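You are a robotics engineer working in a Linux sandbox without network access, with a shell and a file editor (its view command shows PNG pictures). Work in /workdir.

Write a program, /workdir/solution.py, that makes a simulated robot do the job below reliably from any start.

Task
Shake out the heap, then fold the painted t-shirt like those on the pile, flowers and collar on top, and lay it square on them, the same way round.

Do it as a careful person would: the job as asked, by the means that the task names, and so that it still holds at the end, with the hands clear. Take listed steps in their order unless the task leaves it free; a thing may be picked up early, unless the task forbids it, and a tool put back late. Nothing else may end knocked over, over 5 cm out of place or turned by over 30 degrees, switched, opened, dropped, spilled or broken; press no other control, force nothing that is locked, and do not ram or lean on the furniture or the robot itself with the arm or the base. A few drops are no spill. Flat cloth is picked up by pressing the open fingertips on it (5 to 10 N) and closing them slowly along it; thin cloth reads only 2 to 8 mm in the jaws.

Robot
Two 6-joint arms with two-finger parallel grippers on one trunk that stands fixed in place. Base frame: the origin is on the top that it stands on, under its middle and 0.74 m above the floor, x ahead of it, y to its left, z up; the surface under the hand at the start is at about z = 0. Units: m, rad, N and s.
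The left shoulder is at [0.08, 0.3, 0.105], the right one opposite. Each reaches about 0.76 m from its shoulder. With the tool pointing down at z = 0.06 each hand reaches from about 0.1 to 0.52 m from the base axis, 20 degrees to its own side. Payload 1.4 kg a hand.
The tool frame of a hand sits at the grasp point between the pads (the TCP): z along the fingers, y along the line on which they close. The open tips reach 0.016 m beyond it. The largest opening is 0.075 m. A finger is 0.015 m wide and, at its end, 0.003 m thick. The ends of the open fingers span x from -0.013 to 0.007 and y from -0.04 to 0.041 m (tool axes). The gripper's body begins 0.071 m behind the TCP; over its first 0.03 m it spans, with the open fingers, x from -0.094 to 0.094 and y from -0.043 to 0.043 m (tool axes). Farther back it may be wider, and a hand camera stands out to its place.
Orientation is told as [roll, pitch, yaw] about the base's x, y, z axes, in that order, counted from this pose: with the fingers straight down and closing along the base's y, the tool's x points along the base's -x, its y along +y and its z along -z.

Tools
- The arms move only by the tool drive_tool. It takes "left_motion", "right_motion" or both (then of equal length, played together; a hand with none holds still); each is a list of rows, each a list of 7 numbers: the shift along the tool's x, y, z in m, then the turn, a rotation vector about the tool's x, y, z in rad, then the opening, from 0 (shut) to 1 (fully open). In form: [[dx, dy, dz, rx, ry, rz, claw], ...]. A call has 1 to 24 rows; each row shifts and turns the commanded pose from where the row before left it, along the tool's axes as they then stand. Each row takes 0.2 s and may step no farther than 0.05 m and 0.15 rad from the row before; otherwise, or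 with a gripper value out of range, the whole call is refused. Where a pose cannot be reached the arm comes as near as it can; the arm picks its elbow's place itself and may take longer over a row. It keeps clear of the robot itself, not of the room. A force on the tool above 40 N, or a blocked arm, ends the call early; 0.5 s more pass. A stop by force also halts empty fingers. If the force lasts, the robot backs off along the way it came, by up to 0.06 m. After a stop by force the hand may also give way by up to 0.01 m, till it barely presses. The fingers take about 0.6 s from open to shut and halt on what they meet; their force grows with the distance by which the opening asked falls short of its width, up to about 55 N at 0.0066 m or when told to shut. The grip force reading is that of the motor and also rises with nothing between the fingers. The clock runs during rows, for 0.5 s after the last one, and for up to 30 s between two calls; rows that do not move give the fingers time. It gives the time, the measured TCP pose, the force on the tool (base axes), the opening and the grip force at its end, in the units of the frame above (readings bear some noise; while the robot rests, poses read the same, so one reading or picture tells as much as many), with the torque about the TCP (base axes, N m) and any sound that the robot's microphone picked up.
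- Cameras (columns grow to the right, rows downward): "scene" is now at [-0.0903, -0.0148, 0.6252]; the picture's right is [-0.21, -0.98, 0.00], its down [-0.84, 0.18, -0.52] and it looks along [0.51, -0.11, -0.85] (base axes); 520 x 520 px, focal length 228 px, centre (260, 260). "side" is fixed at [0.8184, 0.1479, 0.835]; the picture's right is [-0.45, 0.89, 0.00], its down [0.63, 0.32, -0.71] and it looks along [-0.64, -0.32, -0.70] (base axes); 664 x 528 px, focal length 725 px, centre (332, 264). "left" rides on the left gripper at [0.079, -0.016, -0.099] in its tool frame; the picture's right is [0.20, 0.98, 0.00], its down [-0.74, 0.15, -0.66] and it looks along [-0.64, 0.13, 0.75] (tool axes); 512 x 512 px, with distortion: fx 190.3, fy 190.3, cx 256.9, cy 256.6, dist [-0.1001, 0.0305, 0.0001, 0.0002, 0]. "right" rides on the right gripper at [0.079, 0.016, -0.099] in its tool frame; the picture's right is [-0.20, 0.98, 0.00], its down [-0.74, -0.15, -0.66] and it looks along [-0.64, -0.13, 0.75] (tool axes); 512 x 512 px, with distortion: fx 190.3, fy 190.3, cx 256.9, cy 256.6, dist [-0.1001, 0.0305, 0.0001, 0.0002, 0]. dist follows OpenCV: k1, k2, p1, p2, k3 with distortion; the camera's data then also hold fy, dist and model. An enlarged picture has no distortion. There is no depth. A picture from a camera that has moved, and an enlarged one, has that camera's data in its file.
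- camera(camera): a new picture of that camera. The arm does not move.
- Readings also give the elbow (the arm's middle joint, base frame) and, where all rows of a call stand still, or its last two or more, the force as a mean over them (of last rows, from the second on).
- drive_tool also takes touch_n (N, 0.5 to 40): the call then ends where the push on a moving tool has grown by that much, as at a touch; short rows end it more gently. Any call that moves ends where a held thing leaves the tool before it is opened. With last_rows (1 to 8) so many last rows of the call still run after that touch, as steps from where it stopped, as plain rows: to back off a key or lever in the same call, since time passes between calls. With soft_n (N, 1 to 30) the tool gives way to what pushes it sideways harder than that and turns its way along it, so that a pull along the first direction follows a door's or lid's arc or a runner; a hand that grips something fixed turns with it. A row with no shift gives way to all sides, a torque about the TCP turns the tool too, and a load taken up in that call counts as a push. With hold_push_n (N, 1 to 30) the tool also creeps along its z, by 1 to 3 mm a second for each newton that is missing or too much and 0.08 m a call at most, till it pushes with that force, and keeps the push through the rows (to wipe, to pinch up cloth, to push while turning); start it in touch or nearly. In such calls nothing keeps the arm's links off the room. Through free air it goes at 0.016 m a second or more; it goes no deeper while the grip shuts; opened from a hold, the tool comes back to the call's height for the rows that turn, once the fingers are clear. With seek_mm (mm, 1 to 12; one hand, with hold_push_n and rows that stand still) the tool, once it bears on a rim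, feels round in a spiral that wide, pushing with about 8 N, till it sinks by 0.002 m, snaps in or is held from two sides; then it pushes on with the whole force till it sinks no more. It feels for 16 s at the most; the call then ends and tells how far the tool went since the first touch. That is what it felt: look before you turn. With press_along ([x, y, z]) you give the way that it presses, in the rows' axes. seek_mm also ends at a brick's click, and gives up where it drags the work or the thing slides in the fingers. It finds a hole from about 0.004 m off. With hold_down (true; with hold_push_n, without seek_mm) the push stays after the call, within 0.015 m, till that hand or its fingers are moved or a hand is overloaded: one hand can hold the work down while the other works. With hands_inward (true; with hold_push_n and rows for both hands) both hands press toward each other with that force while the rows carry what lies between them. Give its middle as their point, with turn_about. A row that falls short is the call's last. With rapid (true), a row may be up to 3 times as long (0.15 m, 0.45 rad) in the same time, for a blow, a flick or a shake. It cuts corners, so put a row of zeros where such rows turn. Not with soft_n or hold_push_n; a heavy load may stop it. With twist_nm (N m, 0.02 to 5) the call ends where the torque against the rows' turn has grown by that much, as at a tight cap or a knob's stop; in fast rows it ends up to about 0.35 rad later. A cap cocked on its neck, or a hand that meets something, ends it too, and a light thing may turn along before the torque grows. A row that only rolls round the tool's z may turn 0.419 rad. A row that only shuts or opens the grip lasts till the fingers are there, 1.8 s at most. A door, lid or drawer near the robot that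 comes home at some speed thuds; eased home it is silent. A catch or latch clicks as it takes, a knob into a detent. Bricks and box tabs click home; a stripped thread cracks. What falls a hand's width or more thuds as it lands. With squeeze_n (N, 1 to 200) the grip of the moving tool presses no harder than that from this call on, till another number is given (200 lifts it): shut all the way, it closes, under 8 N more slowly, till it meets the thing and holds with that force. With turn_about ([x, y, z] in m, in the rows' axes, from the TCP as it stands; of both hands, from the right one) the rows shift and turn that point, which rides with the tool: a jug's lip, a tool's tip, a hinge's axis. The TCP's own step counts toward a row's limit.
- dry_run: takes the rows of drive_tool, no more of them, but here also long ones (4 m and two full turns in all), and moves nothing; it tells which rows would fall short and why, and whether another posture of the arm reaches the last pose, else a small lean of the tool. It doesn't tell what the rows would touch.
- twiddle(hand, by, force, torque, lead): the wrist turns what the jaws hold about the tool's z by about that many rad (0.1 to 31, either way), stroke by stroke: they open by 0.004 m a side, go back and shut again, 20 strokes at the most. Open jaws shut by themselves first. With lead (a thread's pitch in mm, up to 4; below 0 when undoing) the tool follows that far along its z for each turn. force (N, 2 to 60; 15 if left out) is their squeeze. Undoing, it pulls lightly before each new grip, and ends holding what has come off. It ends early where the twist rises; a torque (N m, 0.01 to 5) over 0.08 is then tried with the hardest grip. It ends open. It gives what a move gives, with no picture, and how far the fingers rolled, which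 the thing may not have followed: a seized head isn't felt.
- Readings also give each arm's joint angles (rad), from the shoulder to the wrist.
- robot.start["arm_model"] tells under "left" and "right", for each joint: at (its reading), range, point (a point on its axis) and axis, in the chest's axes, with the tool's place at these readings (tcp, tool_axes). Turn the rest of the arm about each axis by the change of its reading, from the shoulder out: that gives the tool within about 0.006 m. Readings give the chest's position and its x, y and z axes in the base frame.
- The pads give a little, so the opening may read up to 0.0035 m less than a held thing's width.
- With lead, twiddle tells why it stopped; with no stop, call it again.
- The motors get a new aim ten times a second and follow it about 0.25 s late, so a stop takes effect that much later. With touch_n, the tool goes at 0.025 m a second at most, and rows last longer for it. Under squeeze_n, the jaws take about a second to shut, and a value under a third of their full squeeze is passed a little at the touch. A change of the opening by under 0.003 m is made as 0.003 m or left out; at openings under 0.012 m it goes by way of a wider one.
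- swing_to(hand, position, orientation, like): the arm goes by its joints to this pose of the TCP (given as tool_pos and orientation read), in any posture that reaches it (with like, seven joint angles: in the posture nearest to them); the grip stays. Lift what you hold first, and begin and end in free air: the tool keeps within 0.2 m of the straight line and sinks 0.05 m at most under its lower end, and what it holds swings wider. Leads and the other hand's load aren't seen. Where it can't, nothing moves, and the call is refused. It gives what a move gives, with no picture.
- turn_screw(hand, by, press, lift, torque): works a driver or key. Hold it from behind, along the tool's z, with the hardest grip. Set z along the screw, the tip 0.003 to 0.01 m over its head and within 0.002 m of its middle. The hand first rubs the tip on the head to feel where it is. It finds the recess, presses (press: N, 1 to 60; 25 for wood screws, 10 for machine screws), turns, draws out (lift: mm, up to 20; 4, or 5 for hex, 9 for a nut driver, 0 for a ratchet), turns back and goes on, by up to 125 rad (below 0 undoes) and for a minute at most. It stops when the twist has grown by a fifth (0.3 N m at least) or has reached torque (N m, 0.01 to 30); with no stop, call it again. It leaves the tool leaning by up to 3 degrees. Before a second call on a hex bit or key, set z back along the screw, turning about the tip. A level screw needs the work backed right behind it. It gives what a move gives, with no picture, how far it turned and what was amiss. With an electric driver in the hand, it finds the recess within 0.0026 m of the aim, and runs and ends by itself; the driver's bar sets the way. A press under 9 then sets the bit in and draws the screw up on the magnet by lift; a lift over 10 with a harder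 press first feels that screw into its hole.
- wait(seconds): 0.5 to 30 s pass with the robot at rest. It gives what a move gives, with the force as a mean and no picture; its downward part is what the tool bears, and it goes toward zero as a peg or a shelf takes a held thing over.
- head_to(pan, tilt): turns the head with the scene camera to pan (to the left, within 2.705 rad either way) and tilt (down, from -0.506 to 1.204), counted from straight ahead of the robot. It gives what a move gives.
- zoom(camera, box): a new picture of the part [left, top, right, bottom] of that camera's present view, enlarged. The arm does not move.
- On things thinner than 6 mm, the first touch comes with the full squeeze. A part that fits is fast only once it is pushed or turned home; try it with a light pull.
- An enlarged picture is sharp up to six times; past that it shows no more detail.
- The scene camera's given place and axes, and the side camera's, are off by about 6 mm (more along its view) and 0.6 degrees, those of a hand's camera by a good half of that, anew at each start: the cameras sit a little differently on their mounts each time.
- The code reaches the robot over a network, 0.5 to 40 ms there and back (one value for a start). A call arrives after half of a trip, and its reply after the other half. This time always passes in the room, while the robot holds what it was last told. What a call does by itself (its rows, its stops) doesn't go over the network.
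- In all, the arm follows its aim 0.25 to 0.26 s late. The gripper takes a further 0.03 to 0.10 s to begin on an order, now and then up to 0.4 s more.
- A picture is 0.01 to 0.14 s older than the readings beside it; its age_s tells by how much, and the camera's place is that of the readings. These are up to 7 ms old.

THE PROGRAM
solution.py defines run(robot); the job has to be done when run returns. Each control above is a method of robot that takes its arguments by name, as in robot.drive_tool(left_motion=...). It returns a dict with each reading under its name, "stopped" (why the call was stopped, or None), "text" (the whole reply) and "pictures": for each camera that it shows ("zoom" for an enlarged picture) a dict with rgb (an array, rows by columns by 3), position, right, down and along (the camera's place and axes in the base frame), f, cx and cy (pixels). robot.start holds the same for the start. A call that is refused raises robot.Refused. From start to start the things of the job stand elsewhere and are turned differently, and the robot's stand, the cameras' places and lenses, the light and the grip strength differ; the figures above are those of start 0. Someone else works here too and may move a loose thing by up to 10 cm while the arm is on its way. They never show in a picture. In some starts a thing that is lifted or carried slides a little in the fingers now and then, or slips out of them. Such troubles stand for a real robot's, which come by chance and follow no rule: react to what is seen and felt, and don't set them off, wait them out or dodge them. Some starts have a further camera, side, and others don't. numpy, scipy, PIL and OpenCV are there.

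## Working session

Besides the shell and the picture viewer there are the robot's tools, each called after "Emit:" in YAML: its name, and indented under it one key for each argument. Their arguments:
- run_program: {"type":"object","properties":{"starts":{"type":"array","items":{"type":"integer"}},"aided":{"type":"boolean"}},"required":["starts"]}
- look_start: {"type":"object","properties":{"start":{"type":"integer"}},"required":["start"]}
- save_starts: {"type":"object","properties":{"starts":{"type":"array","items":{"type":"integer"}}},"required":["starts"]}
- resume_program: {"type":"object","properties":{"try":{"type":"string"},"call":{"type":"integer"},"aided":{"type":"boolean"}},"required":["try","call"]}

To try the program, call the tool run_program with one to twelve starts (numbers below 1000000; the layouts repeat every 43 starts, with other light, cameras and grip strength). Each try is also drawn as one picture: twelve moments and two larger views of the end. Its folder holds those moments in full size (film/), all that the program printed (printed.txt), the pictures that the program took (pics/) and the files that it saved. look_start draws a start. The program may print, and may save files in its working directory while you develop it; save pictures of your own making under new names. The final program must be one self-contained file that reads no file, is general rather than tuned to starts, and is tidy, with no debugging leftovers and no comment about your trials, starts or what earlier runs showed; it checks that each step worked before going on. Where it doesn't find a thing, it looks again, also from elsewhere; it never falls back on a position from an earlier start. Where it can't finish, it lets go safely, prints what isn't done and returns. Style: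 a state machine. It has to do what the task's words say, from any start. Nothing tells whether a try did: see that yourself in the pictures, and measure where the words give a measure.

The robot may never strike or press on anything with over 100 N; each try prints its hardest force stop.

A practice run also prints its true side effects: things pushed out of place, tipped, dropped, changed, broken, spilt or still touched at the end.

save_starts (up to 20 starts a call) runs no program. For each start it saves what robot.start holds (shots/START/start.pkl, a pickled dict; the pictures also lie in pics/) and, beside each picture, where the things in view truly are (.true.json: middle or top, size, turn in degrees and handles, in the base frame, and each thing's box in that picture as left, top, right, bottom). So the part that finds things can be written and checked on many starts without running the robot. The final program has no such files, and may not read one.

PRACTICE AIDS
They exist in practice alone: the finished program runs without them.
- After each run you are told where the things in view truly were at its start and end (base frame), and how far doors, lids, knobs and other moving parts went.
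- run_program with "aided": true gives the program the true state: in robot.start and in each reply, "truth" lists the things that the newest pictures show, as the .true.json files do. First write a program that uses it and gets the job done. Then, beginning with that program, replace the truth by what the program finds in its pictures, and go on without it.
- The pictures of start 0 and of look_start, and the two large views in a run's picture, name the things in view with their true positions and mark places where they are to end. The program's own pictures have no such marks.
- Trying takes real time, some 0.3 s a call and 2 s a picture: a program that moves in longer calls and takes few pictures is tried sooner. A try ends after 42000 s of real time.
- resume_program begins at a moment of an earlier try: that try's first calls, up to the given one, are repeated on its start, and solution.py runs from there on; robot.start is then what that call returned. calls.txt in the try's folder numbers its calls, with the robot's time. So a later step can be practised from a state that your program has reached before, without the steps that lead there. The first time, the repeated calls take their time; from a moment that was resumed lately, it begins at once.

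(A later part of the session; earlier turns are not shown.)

```bash
cd /workdir/dev; cat p3.py
```

```text
# ------------------------------------------------------------------ motion

def leg(step=0.048, rows=1, curved=False, **goals):
    """A stretch of way, straight or curved round the arm's foot.

    Each hand's goal is (point, axes, jaw), with None for no change.
    """
    return step, rows, curved, goals


class Arms:
    """Both arms, commanded by where their fingertips are to be."""

    def __init__(self, robot, eye):
        self.robot, self.room = robot, eye.room
        self.reply = robot.start
        self.error = {hand: np.zeros(9) for hand in HANDS}
        self.sent = {hand: self.reading(hand) for hand in HANDS}
        self.wish = {hand: self.sent[hand][1] for hand in HANDS}
        self.jaw = {hand: OPENING for hand in HANDS}
        self.rests = {}

    def find_rest(self, hand, eye, cloth):
        """A pose in which the arm hides the least of the table, and none of these points, from the scene camera."""
        swing, radius, z = np.mgrid[-1.3:0.65:0.1, 0.22:0.58:0.04, 0.1:0.17:0.06].reshape(3, -1)
        points = at(BASE[hand] + radius[:, None] * heading(-SIDE[hand] * swing), z)
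        axes = tool_axes(hand, points, np.outer(2 * z + 3 * (radius - 0.38).clip(0), [1, 0, 0]))
        balls = forward(hand, inverse(hand, points, axes))[2]
        table = at(np.mgrid[0.1:0.72:0.04, -0.4:0.45:0.04].reshape(2, -1).T, 0)
        table = table[self.room.inside(table) > 0]
        hidden = [(eye.uncovered(table, each, BALLS) < 0.02).mean() + 2 * (eye.uncovered(cloth, each, BALLS) < 0.04).mean() for each in balls]
        costs = (hidden + 10 * self.room.fault(hand, points, axes) + 2 * (0.035 - self.room.clearance(balls)).clip(0)
                 + 0.03 * norm(points - self.sent[hand][0]))
        self.rests[hand] = points[costs.argmin()], axes[costs.argmin()]

    def reading(self, hand):
        roll, pitch, yaw = self.reply[hand + "_orientation"]
        axes = turn(2, yaw) @ turn(1, pitch) @ turn(0, roll) @ DOWN
        return np.array(self.reply[hand + "_tool_pos"]) + axes @ TIP, axes

    @staticmethod
    def corrected(hand, pose, error):
        """The true pose behind a reading, given offsets of the joints and a shift."""
        tip, axes, _ = forward(hand, inverse(hand, *pose) + error[:6])
        return tip + error[6:], axes

    def uncorrected(self, hand, point, axes):
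        error = self.error[hand]
        return forward(hand, inverse(hand, point - error[6:], axes) - error[:6])[:2]

    def pose(self, hand):
        return self.corrected(hand, self.reading(hand), self.error[hand])

    def aim(self, hand):
        return self.corrected(hand, self.sent[hand], self.error[hand])

    def balls(self, hand):
        return forward(hand, inverse(hand, *self.pose(hand)))[2]

    def width(self, hand):
        return self.reply[hand + "_grip_width"]

    def trace(self, legs):
        """Each hand's way in small steps of point, attitude and jaw; its last wish for axes; where the legs end."""
        ways = {}
        for hand in HANDS:
            point, axes = self.aim(hand)
            ways[hand] = [np.r_[point, attitude(hand, point, axes), self.jaw[hand]]]
        wishes, marks = dict(self.wish), [0]
        for _, _, curved, goals in legs:
            ends = {hand: way[-1].copy() for hand, way in ways.items()}
            for hand, (point, wish, jaw) in goals.items():
                end = ends[hand]
                end[:3], end[6] = end[:3] if point is None else point, end[6] if jaw is None else jaw
                if point is not None or wish is not None:
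                    wishes[hand] = wishes[hand] if wish is None else wish
                    angles = attitude(hand, end[:3], wishes[hand])
                    if wish is None:
                        angles[2] = end[5] + wrap(angles[2] - end[5])
                    end[3:6] = self.room.lean(hand, end[:3], angles)[0]
            count = 1 + int(max(max(norm((ends[hand] - way[-1])[:3]) / 0.02, norm((ends[hand] - way[-1])[3:6]) / 0.12)
                                for hand, way in ways.items()))
            for hand, way in ways.items():
                steps = np.linspace(way[-1], ends[hand], count + 1)
                if curved:
                    outward = steps[[0, -1], :2] - BASE[hand]
                    swing, radius = np.linspace(*np.c_[bearing(outward), norm(outward)], count + 1).T
                    steps[:, :2] = BASE[hand] + radius[:, None] * heading(swing)
                way.extend(steps[1:])
            marks.append(marks[-1] + count)
        return {hand: np.array(way) for hand, way in ways.items()}, wishes, marks

    def plan(self, legs, unchecked=0):
        """The poses of each moving hand row by row, the last wishes for axes, and the worst fault on the way."""
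        ways, wishes, marks = self.trace(legs)
        moving = [hand for hand in HANDS if any(hand in each[-1] for each in legs)]
        for hand in moving:
            ways[hand][:, 3:6] = self.room.lean_along(hand, ways[hand][:, :3], ways[hand][:, 3:6])
        poses = {hand: (way[:, :3], tool_axes(hand, way[:, :3], way[:, 3:6])) for hand, way in ways.items()}
        faults = [self.room.fault(hand, *poses[hand]) for hand in moving] + [crowding(poses["left"], poses["right"])]
        shifts = np.max([norm(np.diff(points, axis=0)) for points, _ in poses.values()], 0)
        turns = np.max([Rotation.from_matrix(axes[:-1].swapaxes(1, 2) @ axes[1:]).magnitude() for _, axes in poses.values()], 0)
        grace = (1.3 - np.r_[0, np.cumsum(shifts)] / 0.2).clip(0, 1)
        fault = max((each - each[0] * grace)[marks[unchecked]:].max() for each in faults)
        stations, careful = [], 0.6 * ndimage.minimum_filter1d(apart(poses["left"], poses["right"]), 7)[1:].clip(0.04)
        for (step, count, _, _), first, last in zip(legs, marks, marks[1:]):
            steps = np.minimum(step, careful + 2 * (careful - 0.04).clip(0))
            times = np.maximum(np.maximum(shifts / steps, turns / np.where(steps > 0.05, 0.3, 0.14))[first:last], 1e-6)
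            times = np.r_[0, np.cumsum(times)]
            count = max(count, int(np.ceil(times[-1] - 0.03)))
            stations += list(np.interp(np.linspace(0, times[-1], count + 1)[1:], times, np.arange(first, last + 1)))
        rows = {hand: np.array([np.interp(stations, np.arange(len(column)), column) for column in ways[hand].T]).T for hand in moving}
        return ({hand: [(row[:3], tool_axes(hand, row[:3], row[3:6]), row[6]) for row in rows[hand]] for hand in moving},
                wishes, fault)

    def rows(self, ways, most_shift, most_turn):
        """Relative rows for drive_tool; a step that is too long is cut up."""
        rows = {hand: [] for hand in ways}
        last = {hand: (self.sent[hand][0] - self.sent[hand][1] @ TIP, self.sent[hand][1]) for hand in ways}
        for poses in zip(*ways.values()):
            goals = {hand: (point - axes @ TIP, axes, jaw) for hand, (point, axes, jaw) in zip(ways, poses)}
            parts = int(max(max(norm(goals[hand][0] - last[hand][0]) / most_shift,
                                norm(rotvec(last[hand][1], goals[hand][1])) / most_turn) for hand in ways)) + 1
            for hand, (point, axes, jaw) in goals.items():
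                shift, spin = (point - last[hand][0]) / parts, rotvec(last[hand][1], axes) / parts
                frame = last[hand][1]
                for _ in range(parts):
                    rows[hand].append([float(v) for v in (*(frame.T @ shift), *spin, np.clip(jaw / OPENING, 0, 1))])
                    frame = frame @ Rotation.from_rotvec(spin).as_matrix()
                last[hand] = point, axes
        return rows

    def move(self, *legs):
        self.move_best([legs])

    def press(self, *legs):
        """Play legs whose goals lie beyond what the hands touch."""
        self.play(*self.plan(legs)[:2], False)

    def move_best(self, routes):
        """Play the first clear one of the routes, else the best if it is nearly clear."""
        plans = []
        for legs in routes:
            plans.append((*self.plan(legs), any(each[0] > 0.05 for each in legs)))
            if plans[-1][2] < 0.004:
                break
        ways, wishes, fault, rapid = min(plans, key=lambda plan: plan[2])
        if fault > 0.014:
            raise Setback("the arms have no clear way")
        self.play(ways, wishes, rapid)

    def play(self, ways, wishes, rapid):
        ways = {hand: [(*self.uncorrected(hand, point, axes), jaw) for point, axes, jaw in way]
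                for hand, way in ways.items()}
        rows = self.rows(ways, *((0.149, 0.449) if rapid else (0.0499, 0.149)))
        self.wish = wishes
        options = {"rapid": True} if rapid else {}
        for first in range(0, max(map(len, rows.values())), 24):
            part = {hand + "_motion": rows[hand][first:first + 24] for hand in rows}
            self.reply = self.robot.drive_tool(**part, **options)
            stopped = self.reply["stopped"]
            trouble = stopped or ("hand out of reach" in self.reply["text"] and "a hand fell short")
            if trouble:
                for hand in ways:
                    self.jaw[hand] = part[hand + "_motion"][-1][6] * OPENING
                    self.settle(hand, not stopped)
                raise Setback(trouble)
        for hand, way in ways.items():
            self.sent[hand], self.jaw[hand] = way[-1][:2], way[-1][2]

    def settle(self, hand, anew):
        """Take the measured pose for the commanded one, as it is after a stop or else once it is sent anew."""
        self.sent[hand] = self.reading(hand)
        if anew:
            with suppress(self.robot.Refused):
                self.reply = self.robot.swing_to(hand=hand, position=self.reply[hand + "_tool_pos"], like=self.reply[hand + "_joint angles"],
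                                                 orientation=self.reply[hand + "_orientation"])

    @staticmethod
    def pressing(hand, point, axes, force):
        """The pose to send a hand to, so that its soft joints press straight down at a point with a force."""
        q = inverse(hand, point, axes)
        levers = (forward(hand, q[..., None, :] + 0.01 * np.eye(6))[0] - forward(hand, q[..., None, :])[0])[..., 2] / 0.01
        tip, axes, _ = forward(hand, q - force * levers / STIFFNESS)
        return tip - 0.004 * UP, axes

    def pinch_options(self, hand, point, closing, slack, sweep):
        """Poses with level fingertips that close near a direction and start so far along it, and their costs."""
        swerve, flip, tilt = (a.ravel() for a in np.meshgrid(
            np.radians(np.arange(-90, 90, 10)), [0, np.pi], np.radians(np.arange(-54, 55, 6))))
        axes = turn(2, bearing(closing) - np.pi / 2 + swerve + flip) @ turn(1, tilt) @ DOWN
        starts = point + sweep * along_jaws(axes, closing)
        faults = sum(self.room.fault(hand, *pose) for pose in
                     ((starts, axes), self.pressing(hand, point, axes, 8.0), (starts + 0.055 * UP, axes)))
        roll = attitude(hand, point, axes)[:, 2]
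        return starts, axes, 1000 * faults + 0.1 * (swerve / slack) ** 2 + 2 * tilt ** 2 + 0.1 * roll ** 2 + 100 * (np.abs(roll) > 1.85)

    def attitudes(self, ways, wishes):
        """Legs that take both hands on from their first poses, turned as nearly as room allows to the wished axes; their cost."""
        grid = np.mgrid[-0.6:1.81:0.15, -0.9:0.91:0.3, -1.8:1.81:0.45].reshape(3, -1).T
        stages = []
        for i in range(len(ways["left"])):
            options, edge = [], unit(ways["left"][i] - ways["right"][i])
            for hand in HANDS:
                point, wish = ways[hand][i], wishes[hand][i]
                angles = np.vstack([attitude(hand, point, wish), grid])
                axes = tool_axes(hand, point, angles)
                balls = forward(hand, inverse(hand, point, axes))[2]
                costs = 300 * self.room.fault(hand, point, axes) + 2 * (1 - axes @ (edge @ wish) @ edge) + 0.7 * (1 - axes[:, :, 2] @ wish[:, 2])
                best = np.argsort(costs)[:150] if stages else [0]
                options.append((angles[best], costs[best], balls[best, 4:]))
            angles, costs, balls = zip(*options)
            gaps = cdist(balls[0].reshape(-1, 3), balls[1].reshape(-1, 3)).reshape(balls[0].shape[:2] * 2) - BALLS[4:, None, None] - BALLS[4:]
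            total = costs[0][:, None] + costs[1] + 400 * (0.03 - gaps.min((1, 3))).clip(0)
            changes = [cdist(now, before, "sqeuclidean") for now, before in zip(angles, stages[-1][0] if stages else angles)]
            if stages:
                total += (((stages[-1][1] + changes[0][..., None]).min(1))[:, None] + changes[1]).min(2)
            stages.append((angles, total, changes))
        legs, ahead = [], 0
        for i, (angles, total, changes) in reversed(list(enumerate(stages))):
            picks = np.unravel_index((total + ahead).argmin(), total.shape)
            ahead = changes[0][picks[0]][:, None] + changes[1][picks[1]]
            legs.insert(0, leg(0.035, **{hand: (ways[hand][i], tool_axes(hand, ways[hand][i], each[pick]), None)
                                         for hand, each, pick in zip(HANDS, angles, picks)}))
        return legs[1:], stages[-1][1].min()

    def made_up(self, legs):
        """The legs with their goals raised by as much as the hands now sag."""
        sags = {hand: np.clip(self.aim(hand)[0][2] - self.pose(hand)[0][2], -0.01, 0.03) * UP for hand in HANDS}
        return [(*pace, {hand: (point + sags[hand], *rest) for hand, (point, *rest) in goals.items()}) for *pace, goals in legs]

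    def detour(self, goals):
        """Legs by which the hands get round each other and the room, found by growing random trees from both ends."""
        poses = [{hand: self.aim(hand) for hand in HANDS}, {hand: goals.get(hand, self.aim(hand))[:2] for hand in HANDS}]
        ends = np.array([[np.r_[point, self.room.lean(hand, point, attitude(hand, point, axes))[0]]
                          for hand, (point, axes) in each.items()] for each in poses])
        scale, moving = np.array([1.0, 1.0, 1.0, 0.2, 0.2, 0.12]), np.array([[hand in goals] for hand in HANDS])

        def faults(states):
            pair = [(each[:, :3], tool_axes(hand, each[:, :3], each[:, 3:])) for hand, each in zip(HANDS, states.swapaxes(0, 1))]
            floor = (ends[:, None, :, 2] + 0.7 * norm(states[..., :2] - ends[:, None, :, :2])).min(0).clip(None, 0.085)
            return sum(map(self.room.fault, HANDS, *zip(*pair))) + crowding(*pair) + (floor - states[..., 2]).clip(0).sum(-1)

        def advance(here, there):
            states = np.linspace(here, there, 2 + int(norm((there - here) * scale).max() / 0.015))
            grace = (1.3 - norm((states - ends[:, None]) * scale).max(-1) / 0.15).clip(0, 1)
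            good = np.argmax(np.r_[faults(states) > 0.002 + end_faults @ grace, True])
            return states[good - 1 if good == len(states) else max(good - 2, 0)]

        def grow(tree, target):
            path = min(tree, key=lambda path: np.square((path[-1] - target) * scale).sum())
            tree.append([*path, advance(path[-1], target)])
            return tree[-1][-1]

        end_faults, trees, dice = faults(ends), [[[end]] for end in ends], np.random.default_rng(0)
        for count in range(500):
            target = ends[0] + dice.uniform(-0.3, 1.3, (2, 1)).clip(0, 1) * (ends[1] - ends[0])
            target += moving * dice.uniform(0, 0.14, (2, 1)) * dice.normal(size=(2, 6)) / scale
            reached = grow(trees[count % 2], target)
            if np.allclose(grow(trees[1 - count % 2], reached), reached):
                path = trees[0][-1] + trees[1][-1][-2::-1]
                while len(path) > 1:
                    path = next((path[i:] for i in range(len(path) - 1, 1, -1) if np.allclose(advance(path[0], path[i]), path[i])), path[1:])
                    yield leg(0.06, **{hand: (state[:3], tool_axes(hand, state[:3], state[3:]), goals[hand][2])
                                       for hand, state in zip(HANDS, path[0]) if hand in goals})
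                return
        raise Setback("the arms have no clear way")

    def travel(self, **goals):
        """Go through free air to goals, coming from above where there is room for that."""
        def routes():
            lifts = {hand: (at(self.aim(hand)[0], 0.09), None, None) for hand in goals if self.aim(hand)[0][2] < 0.07}
            overs = {hand: (at(point, max(0.09, point[2])), *rest) for hand, (point, *rest) in goals.items()}
            downs = {hand: goal for hand, goal in goals.items() if goal[0][2] < 0.09}
            yield [each for each in (leg(0.07, **lifts), leg(0.08, curved=True, **overs), leg(0.03, **downs)) if each[-1]]
            yield list(self.detour(goals))

        self.move_best(routes())

    def park(self, *hands):
        """Take hands out of the scene camera's view of the table."""
        goals = {hand: (*self.rests[hand], None) for hand in hands or HANDS if norm(self.aim(hand)[0] - self.rests[hand][0]) > 0.04}
        if goals:
            self.travel(**goals)


def calibrate(arms, eye):
    """Show the fingertips over free spots of the table, touch them, and fit the arms' and the camera's errors."""
    grid, room = eye.GRID, eye.room
    sights, touches = [], []
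    for hand in HANDS:
        options = []
        for xy in np.mgrid[0.16:0.6:0.035, -0.3:0.31:0.035].reshape(2, -1).T:
            point = at(xy, 0.04)
            angles, fault = room.lean(hand, point, np.zeros(3))
            if fault > 0 or abs(angles[0]) > 0.5 or room.inside(xy) < 0.05:
                continue
            axes = tool_axes(hand, point, angles + np.outer([-0.9, -0.45, 0, 0.45, 0.9], UP))
            poses = {hand: (point, axes), OTHER[hand]: arms.aim(OTHER[hand])}
            faults = room.fault(hand, point, axes) + room.fault(hand, at(xy, 0), axes) + crowding(poses["left"], poses["right"])
            margins = [min(eye.uncovered(point, balls[:-2], BALLS[:-2] + 0.012), eye.uncovered(point, arms.balls(OTHER[hand]), BALLS))
                       for balls in forward(hand, inverse(hand, point, axes))[2]] - 100 * faults
            if margins.max() > 0.02:
                options.append((point, axes[margins.argmax()]))
        tried, wanted = [], len(sights) + 6
        while len(sights) < wanted and len(tried) < 9:
            free = -grid.depth(eye.view().cloth)
            options = [(point, axes) for point, axes in options if grid.sample(free, point) > 0.05]
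            if not options:
                break
            apart = [min([norm(point - t) for t in tried], default=-norm(point - [0.3, 0, 0])) for point, _ in options]
            point, axes = options.pop(int(np.argmax(apart)))
            tried.append(point)
            try:
                arms.travel(**{hand: (point, axes, 0.0)})
                pose = arms.reading(hand)
                picture = eye.close_up([pose[0] + 0.07 * at(heading(k * np.pi / 2), 0) for k in range(4)])
                pixel = find_fingertip(picture, pose[0], pose[1][:, 2])
                if pixel is not None:
                    sights.append((hand, pose, picture, pixel))
                arms.press(leg(0.008, **{hand: (*arms.pressing(hand, at(point, -0.004), axes, 4.0), None)}))
                touches.append((hand, arms.reading(hand)))
            except Setback:
                continue
        arms.park(hand)
    fit_errors(arms, eye, sights, touches)
    return sights, touches


def fit_errors(arms, eye, sights, touches):
    spread = np.array([0.01] * 3 + [0.006] * 3 + ([0.015, 0.015, 0.02, 0.04, 0.04, 0.03] + [0.003] * 3) * 2)

    def misfit(x):
        errors = dict(zip(HANDS, x[6:].reshape(2, 9)))
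        gaps = [Arms.corrected(hand, pose, errors[hand])[0][2] for hand, pose in touches]
        for hand, pose, picture, pixel in sights:
            point, _ = Arms.corrected(hand, pose, errors[hand])
            gaps += list((project(picture, point, x[:6]) - pixel) * norm(point - picture["position"]) / picture["f"])
        return np.array(gaps) / 0.002

    def soft(x):
        gaps = misfit(x * spread)
        return np.r_[gaps / (1 + (gaps / 2.5) ** 2) ** 0.35, x]

    x = least_squares(soft, np.zeros(24), max_nfev=12).x * spread
    eye.error = x[:6]
    arms.error = dict(zip(HANDS, x[6:].reshape(2, 9)))
    return misfit(x) * 2
```

```bash
cd /workdir/dev; cat p4.py
```

```text
# ---------------------------------------------------------- handling cloth

class Sight:
    """The shirt in one view: its cells, the tips of its outline, and whether it shows flowers."""

    def __init__(self, view, mask):
        self.view, self.grid, self.mask = view, view.grid, mask
        self.middle = self.grid.xy[mask].mean(0)
        self.flowers = self.grid.xy[mask & view.yellow]
        self.rim = self.grid.outline(mask)
        disc = np.mgrid[-1:1.01:0.2, -1:1.01:0.2].reshape(2, -1).T
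        disc = disc[norm(disc) < 1.01] * 0.04
        covered = self.grid.sample(mask, self.rim[:, None] + disc)
        share = ndimage.uniform_filter1d(covered.mean(1), 5, mode="wrap")
        peaks = np.flatnonzero((share == ndimage.minimum_filter1d(share, 25, mode="wrap")) & (share < 0.43))
        self.corners = []
        for i in peaks[np.argsort(share[peaks])]:
            if all(norm(self.rim[i] - corner[0]) > 0.015 for corner in self.corners):
                self.corners.append((self.rim[i], unit(covered[i] @ disc), share[i]))


class Site:
    """A place and direction on the table at which a move, told in its own frame, is made."""

    def __init__(self, origin, angle):
        self.origin, self.angle = origin, np.asarray(angle)

    def __call__(self, points):
        points = np.asarray(points, float)
        if self.angle.ndim:
            points = points[..., None, :]
        return at(self.origin + spun(points[..., :2], self.angle), points[..., 2])

    def ways(self, ways):
        return {hand: self(way) for hand, way in ways.items()}


class Bench:
    """The robot at its table: what it sees, and the moves that it makes with cloth."""

    def __init__(self, robot):
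        self.eye = Eye(robot)
        self.room, self.grid = self.eye.room, self.eye.GRID
        self.arms = Arms(robot, self.eye)
        self.reach = Reach(self.room)
        self.pile = None
        self.holding = set()

    def look(self):
        view = self.eye.view()
        self.pile.follow(view)
        table = self.room.inside(self.grid.xy) > -0.15
        parts = blobs(morph(view.cloth & table & ~self.pile.mask(self.grid), cv2.MORPH_OPEN, 2), 1500)
        if not parts:
            raise Setback("the shirt is not to be seen")
        return Sight(view, parts[0])

    def grips(self, spots, slack=0.6, like=None, sweep=0.0):
        """For each hand's (point, way of closing) the pose to pinch in, and what these cost together."""
        options = {hand: (self.arms.aim(hand)[0][None, None], self.arms.aim(hand)[1][None], np.zeros(1)) for hand in HANDS}
        for hand, (point, closing) in spots.items():
            starts, axes, costs = self.arms.pinch_options(hand, point, closing, slack, sweep)
            costs += 100 * (self.room.inside(point) < 0.02) + 100 * (self.pile.distance(point) < 0.025)
            if like:
                costs += 100 * (axes[..., 1] @ like[hand][1][:, 1] < 0)
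            best = np.argsort(costs)[:70]
            options[hand] = np.stack(np.broadcast_arrays(point, starts[best] + 0.04 * UP)), axes[best], costs[best]
        left, right = options["left"], options["right"]
        costs = left[2][:, None] + right[2] + 800 * crowding((left[0][:, :, None], left[1][:, None]), (right[0][:, None], right[1])).max(0)
        best = dict(zip(HANDS, np.unravel_index(costs.argmin(), costs.shape)))
        return {hand: (point, options[hand][1][best[hand]]) for hand, (point, _) in spots.items()}, costs.min()

    def grips_for_two(self, spots, slack=0.6, sweep=0.0):
        return min((self.grips(dict(zip(HANDS, order)), slack, sweep=sweep) for order in (spots, spots[::-1])), key=lambda each: each[1])

    def pinch(self, grips, opening=0.04, outward=np.zeros(2), force=7.0):
        """Press the open fingertips on the cloth, close them slowly along it and lift a little.

        Given the way out of the cloth, the inner finger stays put while the other sweeps in all layers of the edge.
        """
        arms = self.arms
        starts = {hand: point + opening / 2 * along_jaws(axes, outward) for hand, (point, axes) in grips.items()}
        ends = {hand: point for hand, (point, _) in grips.items()}

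        def above(points, height):
            return {hand: (point + lag[hand] + height * UP, grips[hand][1], None) for hand, point in points.items()}

        def pressed(points, share, jaw=None):
            return {hand: (*arms.pressing(hand, point + lag[hand], grips[hand][1], share * force), jaw) for hand, point in points.items()}

        arms.travel(**{hand: (point + 0.055 * UP, grips[hand][1], opening) for hand, point in starts.items()})
        lag = {hand: at(point - arms.pose(hand)[0], 0) for hand, point in starts.items()}
        self.holding |= set(grips)
        arms.press(leg(0.02, **above(starts, 0.006)), leg(rows=3, **pressed(starts, 0.9)))
        try:
            arms.press(leg(rows=7, **pressed(ends, 1.15, 0.0)), leg(rows=2, **pressed(ends, 1.0)))
        except Setback:
            arms.press(leg(rows=3, **pressed(ends, 1.0, 0.0)))
        arms.press(leg(0.02, **above(ends, 0.025)))
        self.check_hold()

    def check_hold(self):
        if any(self.arms.width(hand) < 0.001 for hand in self.holding):
            raise Setback("a hand holds no cloth")

    def release(self, *hands, rise=0.06, stroke=np.zeros(2)):
        """Let go, smooth the pinched edges with a stroke, and draw the fingers back and up."""
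        arms = self.arms

        def each(share, back, jaw=None):
            aims = {hand: arms.aim(hand) for hand in hands}
            return {hand: (point + at(share * stroke, 0.003) + back * unit(0.6 * UP - axes[:, 2]), None, jaw) for hand, (point, axes) in aims.items()}

        arms.move_best([leg(rows=3, **each(0.4 * reach, 0, 0.03)), leg(0.02, **each(reach, 0)), leg(0.03, **each(reach, share * rise))]
                       for reach, share in ((1, 1), (1, 0.5), (0.4, 1), (0, 1), (0, 0.5), (0, 0)))
        self.holding -= set(hands)

    def unfit(self, xy):
        """How bad a place on the table is for cloth to lie."""
        xy = xy[..., :2]
        feet = np.minimum(np.minimum(norm(xy - BASE["left"]), norm(xy - BASE["right"])), norm(xy)) - 0.06
        walls = self.room.from_walls(xy)
        room = np.array([self.pile.distance(xy) - 0.01, feet, self.room.inside(xy), walls - 0.03, xy[..., 0] - 0.04])
        return (30 * (-room).clip(0) + 2 * (0.04 - room).clip(0, 0.04)).sum(0)

    def sites(self, ways, cloth, angles, later):
        """Sites at which the hands can follow their ways, the cloth finds room and later points are in reach."""
        x, y, angle = (a.ravel() for a in np.meshgrid(np.arange(0.12, 0.56, 0.015), np.arange(-0.33, 0.34, 0.015), angles))
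        origin, costs = np.c_[x, y], 0.5 * np.hypot(x - 0.3, y)

        def reaching(site, points):
            return sum(np.min([self.reach.cost(hand, site(each)) for hand in HANDS if key != OTHER[hand]], 0).max(0)
                       for key, each in points.items())

        def crowded(site):
            points = {hand: site(ways[hand]) if hand in ways else self.arms.aim(hand)[0] for hand in HANDS}
            return 50 * crowding(*[(point, self.holding_axes(hand, point)) for hand, point in points.items()]).max(0)

        for term, keep in ((lambda site: reaching(site, {hand: way[[0, -1]] for hand, way in ways.items()}), 12000),
                           (lambda site: reaching(site, ways) + reaching(site, later) + self.unfit(site(cloth)).sum(0), 500),
                           (crowded, 500)):
            costs = costs + term(Site(origin, angle))
            best = np.argsort(costs)[:keep]
            origin, angle, costs = origin[best], angle[best], costs[best]
        penalties = np.zeros(len(costs))
        for _ in range(10):
            best = (costs + penalties).argmin()
            yield Site(origin[best], angle[best]), costs[best]
            penalties += 0.5 * (norm(origin - origin[best]) + 0.2 * np.abs(angle - angle[best]) < 0.035)

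    def site(self, ways, cloth, angles, later, trouble=lambda site: 0):
        """The best of the sites whose ways the arms can really take, and its cost."""
        tried = []
        for site, cost in self.sites(ways, np.array(cloth), np.radians(angles), later):
            extra = 200 * self.arms.plan(self.along(site.ways(ways)), 1)[2] + trouble(site)
            tried.append((site, cost + extra))
            if extra < 0.3:
                break
        return min(tried, key=lambda each: each[1])

    @staticmethod
    def holding_axes(hand, point):
        """Axes for hanging cloth, the fingers pointing the more outward the higher and farther they are."""
        tilt = np.minimum(2.4 * point[..., 2] + 3 * (norm(point[..., :2] - BASE[hand]) - 0.48).clip(0), 1.3)
        return tool_axes(hand, point, tilt[..., None] * [1, 0, 0])

    def along(self, ways, step=0.06):
        """Legs that take held cloth through each hand's points."""
        return [leg(step, **{hand: (point, self.holding_axes(hand, point), None) for hand, point in zip(ways, points)})
                for points in zip(*ways.values())]

    def hoist(self, ways):
        """Lift held cloth to the first points of the ways, straight or else by going up them backward."""
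        heres = {hand: self.arms.aim(hand)[0] for hand in ways}
        last = len(next(iter(ways.values()))) - 1
        routes = []
        for join in dict.fromkeys((last // 2, 1, 0, last)):
            for rise in (0.12, 0.04):
                first = {hand: (at(here + 0.15 * (ways[hand][join] - here), here[2] + rise), None, None) for hand, here in heres.items()}
                routes.append([leg(0.07, **first), *self.along({hand: way[join::-1] for hand, way in ways.items()}, 0.07)])
        self.arms.move_best(routes)
        self.check_hold()

    def shake(self, ways, times=2):
        """Jerk the hanging cloth to and fro at the first points of the ways."""
        rest = leg(**{hand: (None, None, None) for hand in ways})
        jerks = [{hand: [way[0] + size * unit((way[1] - way[0]) * [1, 1, drop]), way[0]] for hand, way in ways.items()}
                 for size, drop in ((0.1, 0.2), (0.07, 0.5), (0.05, 1.0))]
        self.arms.move_best([*self.along(jerk, 0.14), rest] * times for jerk in jerks)
        self.check_hold()

    def draw(self, ways, step=0.06):
        """Lay hanging cloth down by drawing it along the table."""
        self.arms.move(*self.along({hand: way[1:] for hand, way in ways.items()}, step))
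        self.check_hold()

    def stretch(self):
        """Draw the hands apart, low over the table, till the cloth between them is taut; gives its length."""
        def ways(span):
            return {hand: np.array([[0.0, SIDE[hand] * span / 2, z] for z in (0.15, 0.12)]) for hand in HANDS}

        def measured():
            return norm(self.arms.pose("left")[0] - self.arms.pose("right")[0])

        site, _ = self.site(ways(0.5), [(x, y, 0) for x in (-0.08, 0.08) for y in (-0.2, 0, 0.2)], np.arange(-60, 61, 10), {})
        span = float(np.clip(measured() + 0.04, 0.3, 0.5))
        self.hoist(site.ways(ways(span)))
        while span - measured() < 0.018 and span < 0.5:
            span = min(span + 0.06, 0.5)
            self.draw({hand: way[::-1] for hand, way in site.ways(ways(span)).items()})
        return span - 2 * max(span - measured() - 0.012, 0)

    def fold(self, grips, ends, arch):
        """Carry the pinched points over in an arch to their end poses; gives the way that they went."""
        onward = unit(sum(ends[hand][0] - grips[hand][0] for hand in grips)[:2])
        angles = np.radians([0, 40, 70, 100, 130, 155, 180])
        shares, ways, wishes = (1 - np.cos(angles[:, None])) / 2, {}, {}
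        for hand, (start, _) in grips.items():
            end = ends[hand][0]
            ways[hand] = start + shares * (end - start) + (0.02 + arch * np.sin(angles[:, None]) * norm(end - start) / 2) * UP
            wishes[hand] = tool_axes(hand, ways[hand], (1 - shares) * attitude(hand, *grips[hand]) + shares * attitude(hand, *ends[hand]))

        def routes():
            for pitch in (0.8, 0.4, 0.0):
                leaning = Rotation.from_rotvec(pitch * shares * at(across(onward), 0)).as_matrix()
                axes = {hand: leaning @ wish for hand, wish in wishes.items()}
                yield [leg(0.035, **{hand: (way[i], axes[hand][i], None) for hand, way in ways.items()}) for i in range(1, len(angles))]
                if len(grips) == 2:
                    yield self.arms.attitudes(ways, axes)[0]

        self.arms.move_best(routes())
        self.check_hold()
        return onward

    def put_down(self):
        """Lower whatever the hands hold toward the middle of the table and let it go."""
        arms = self.arms
        heres = {hand: arms.aim(hand)[0] for hand in self.holding}
        try:
            if any(here[2] > 0.12 and arms.width(hand) > 0.001 for hand, here in heres.items()):
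                spots = {hand: np.array([0.28, 0.12 * SIDE[hand] * (len(heres) - 1), 0.1]) for hand in heres}
                arms.move_best([self.along({hand: [at(here + share * (spots[hand] - here), 0.1), spots[hand]]
                                            for hand, here in heres.items()}) for share in (0.9, 0.5, 0.0)])
        finally:
            if heres:
                self.release(*heres, rise=0.04)
```

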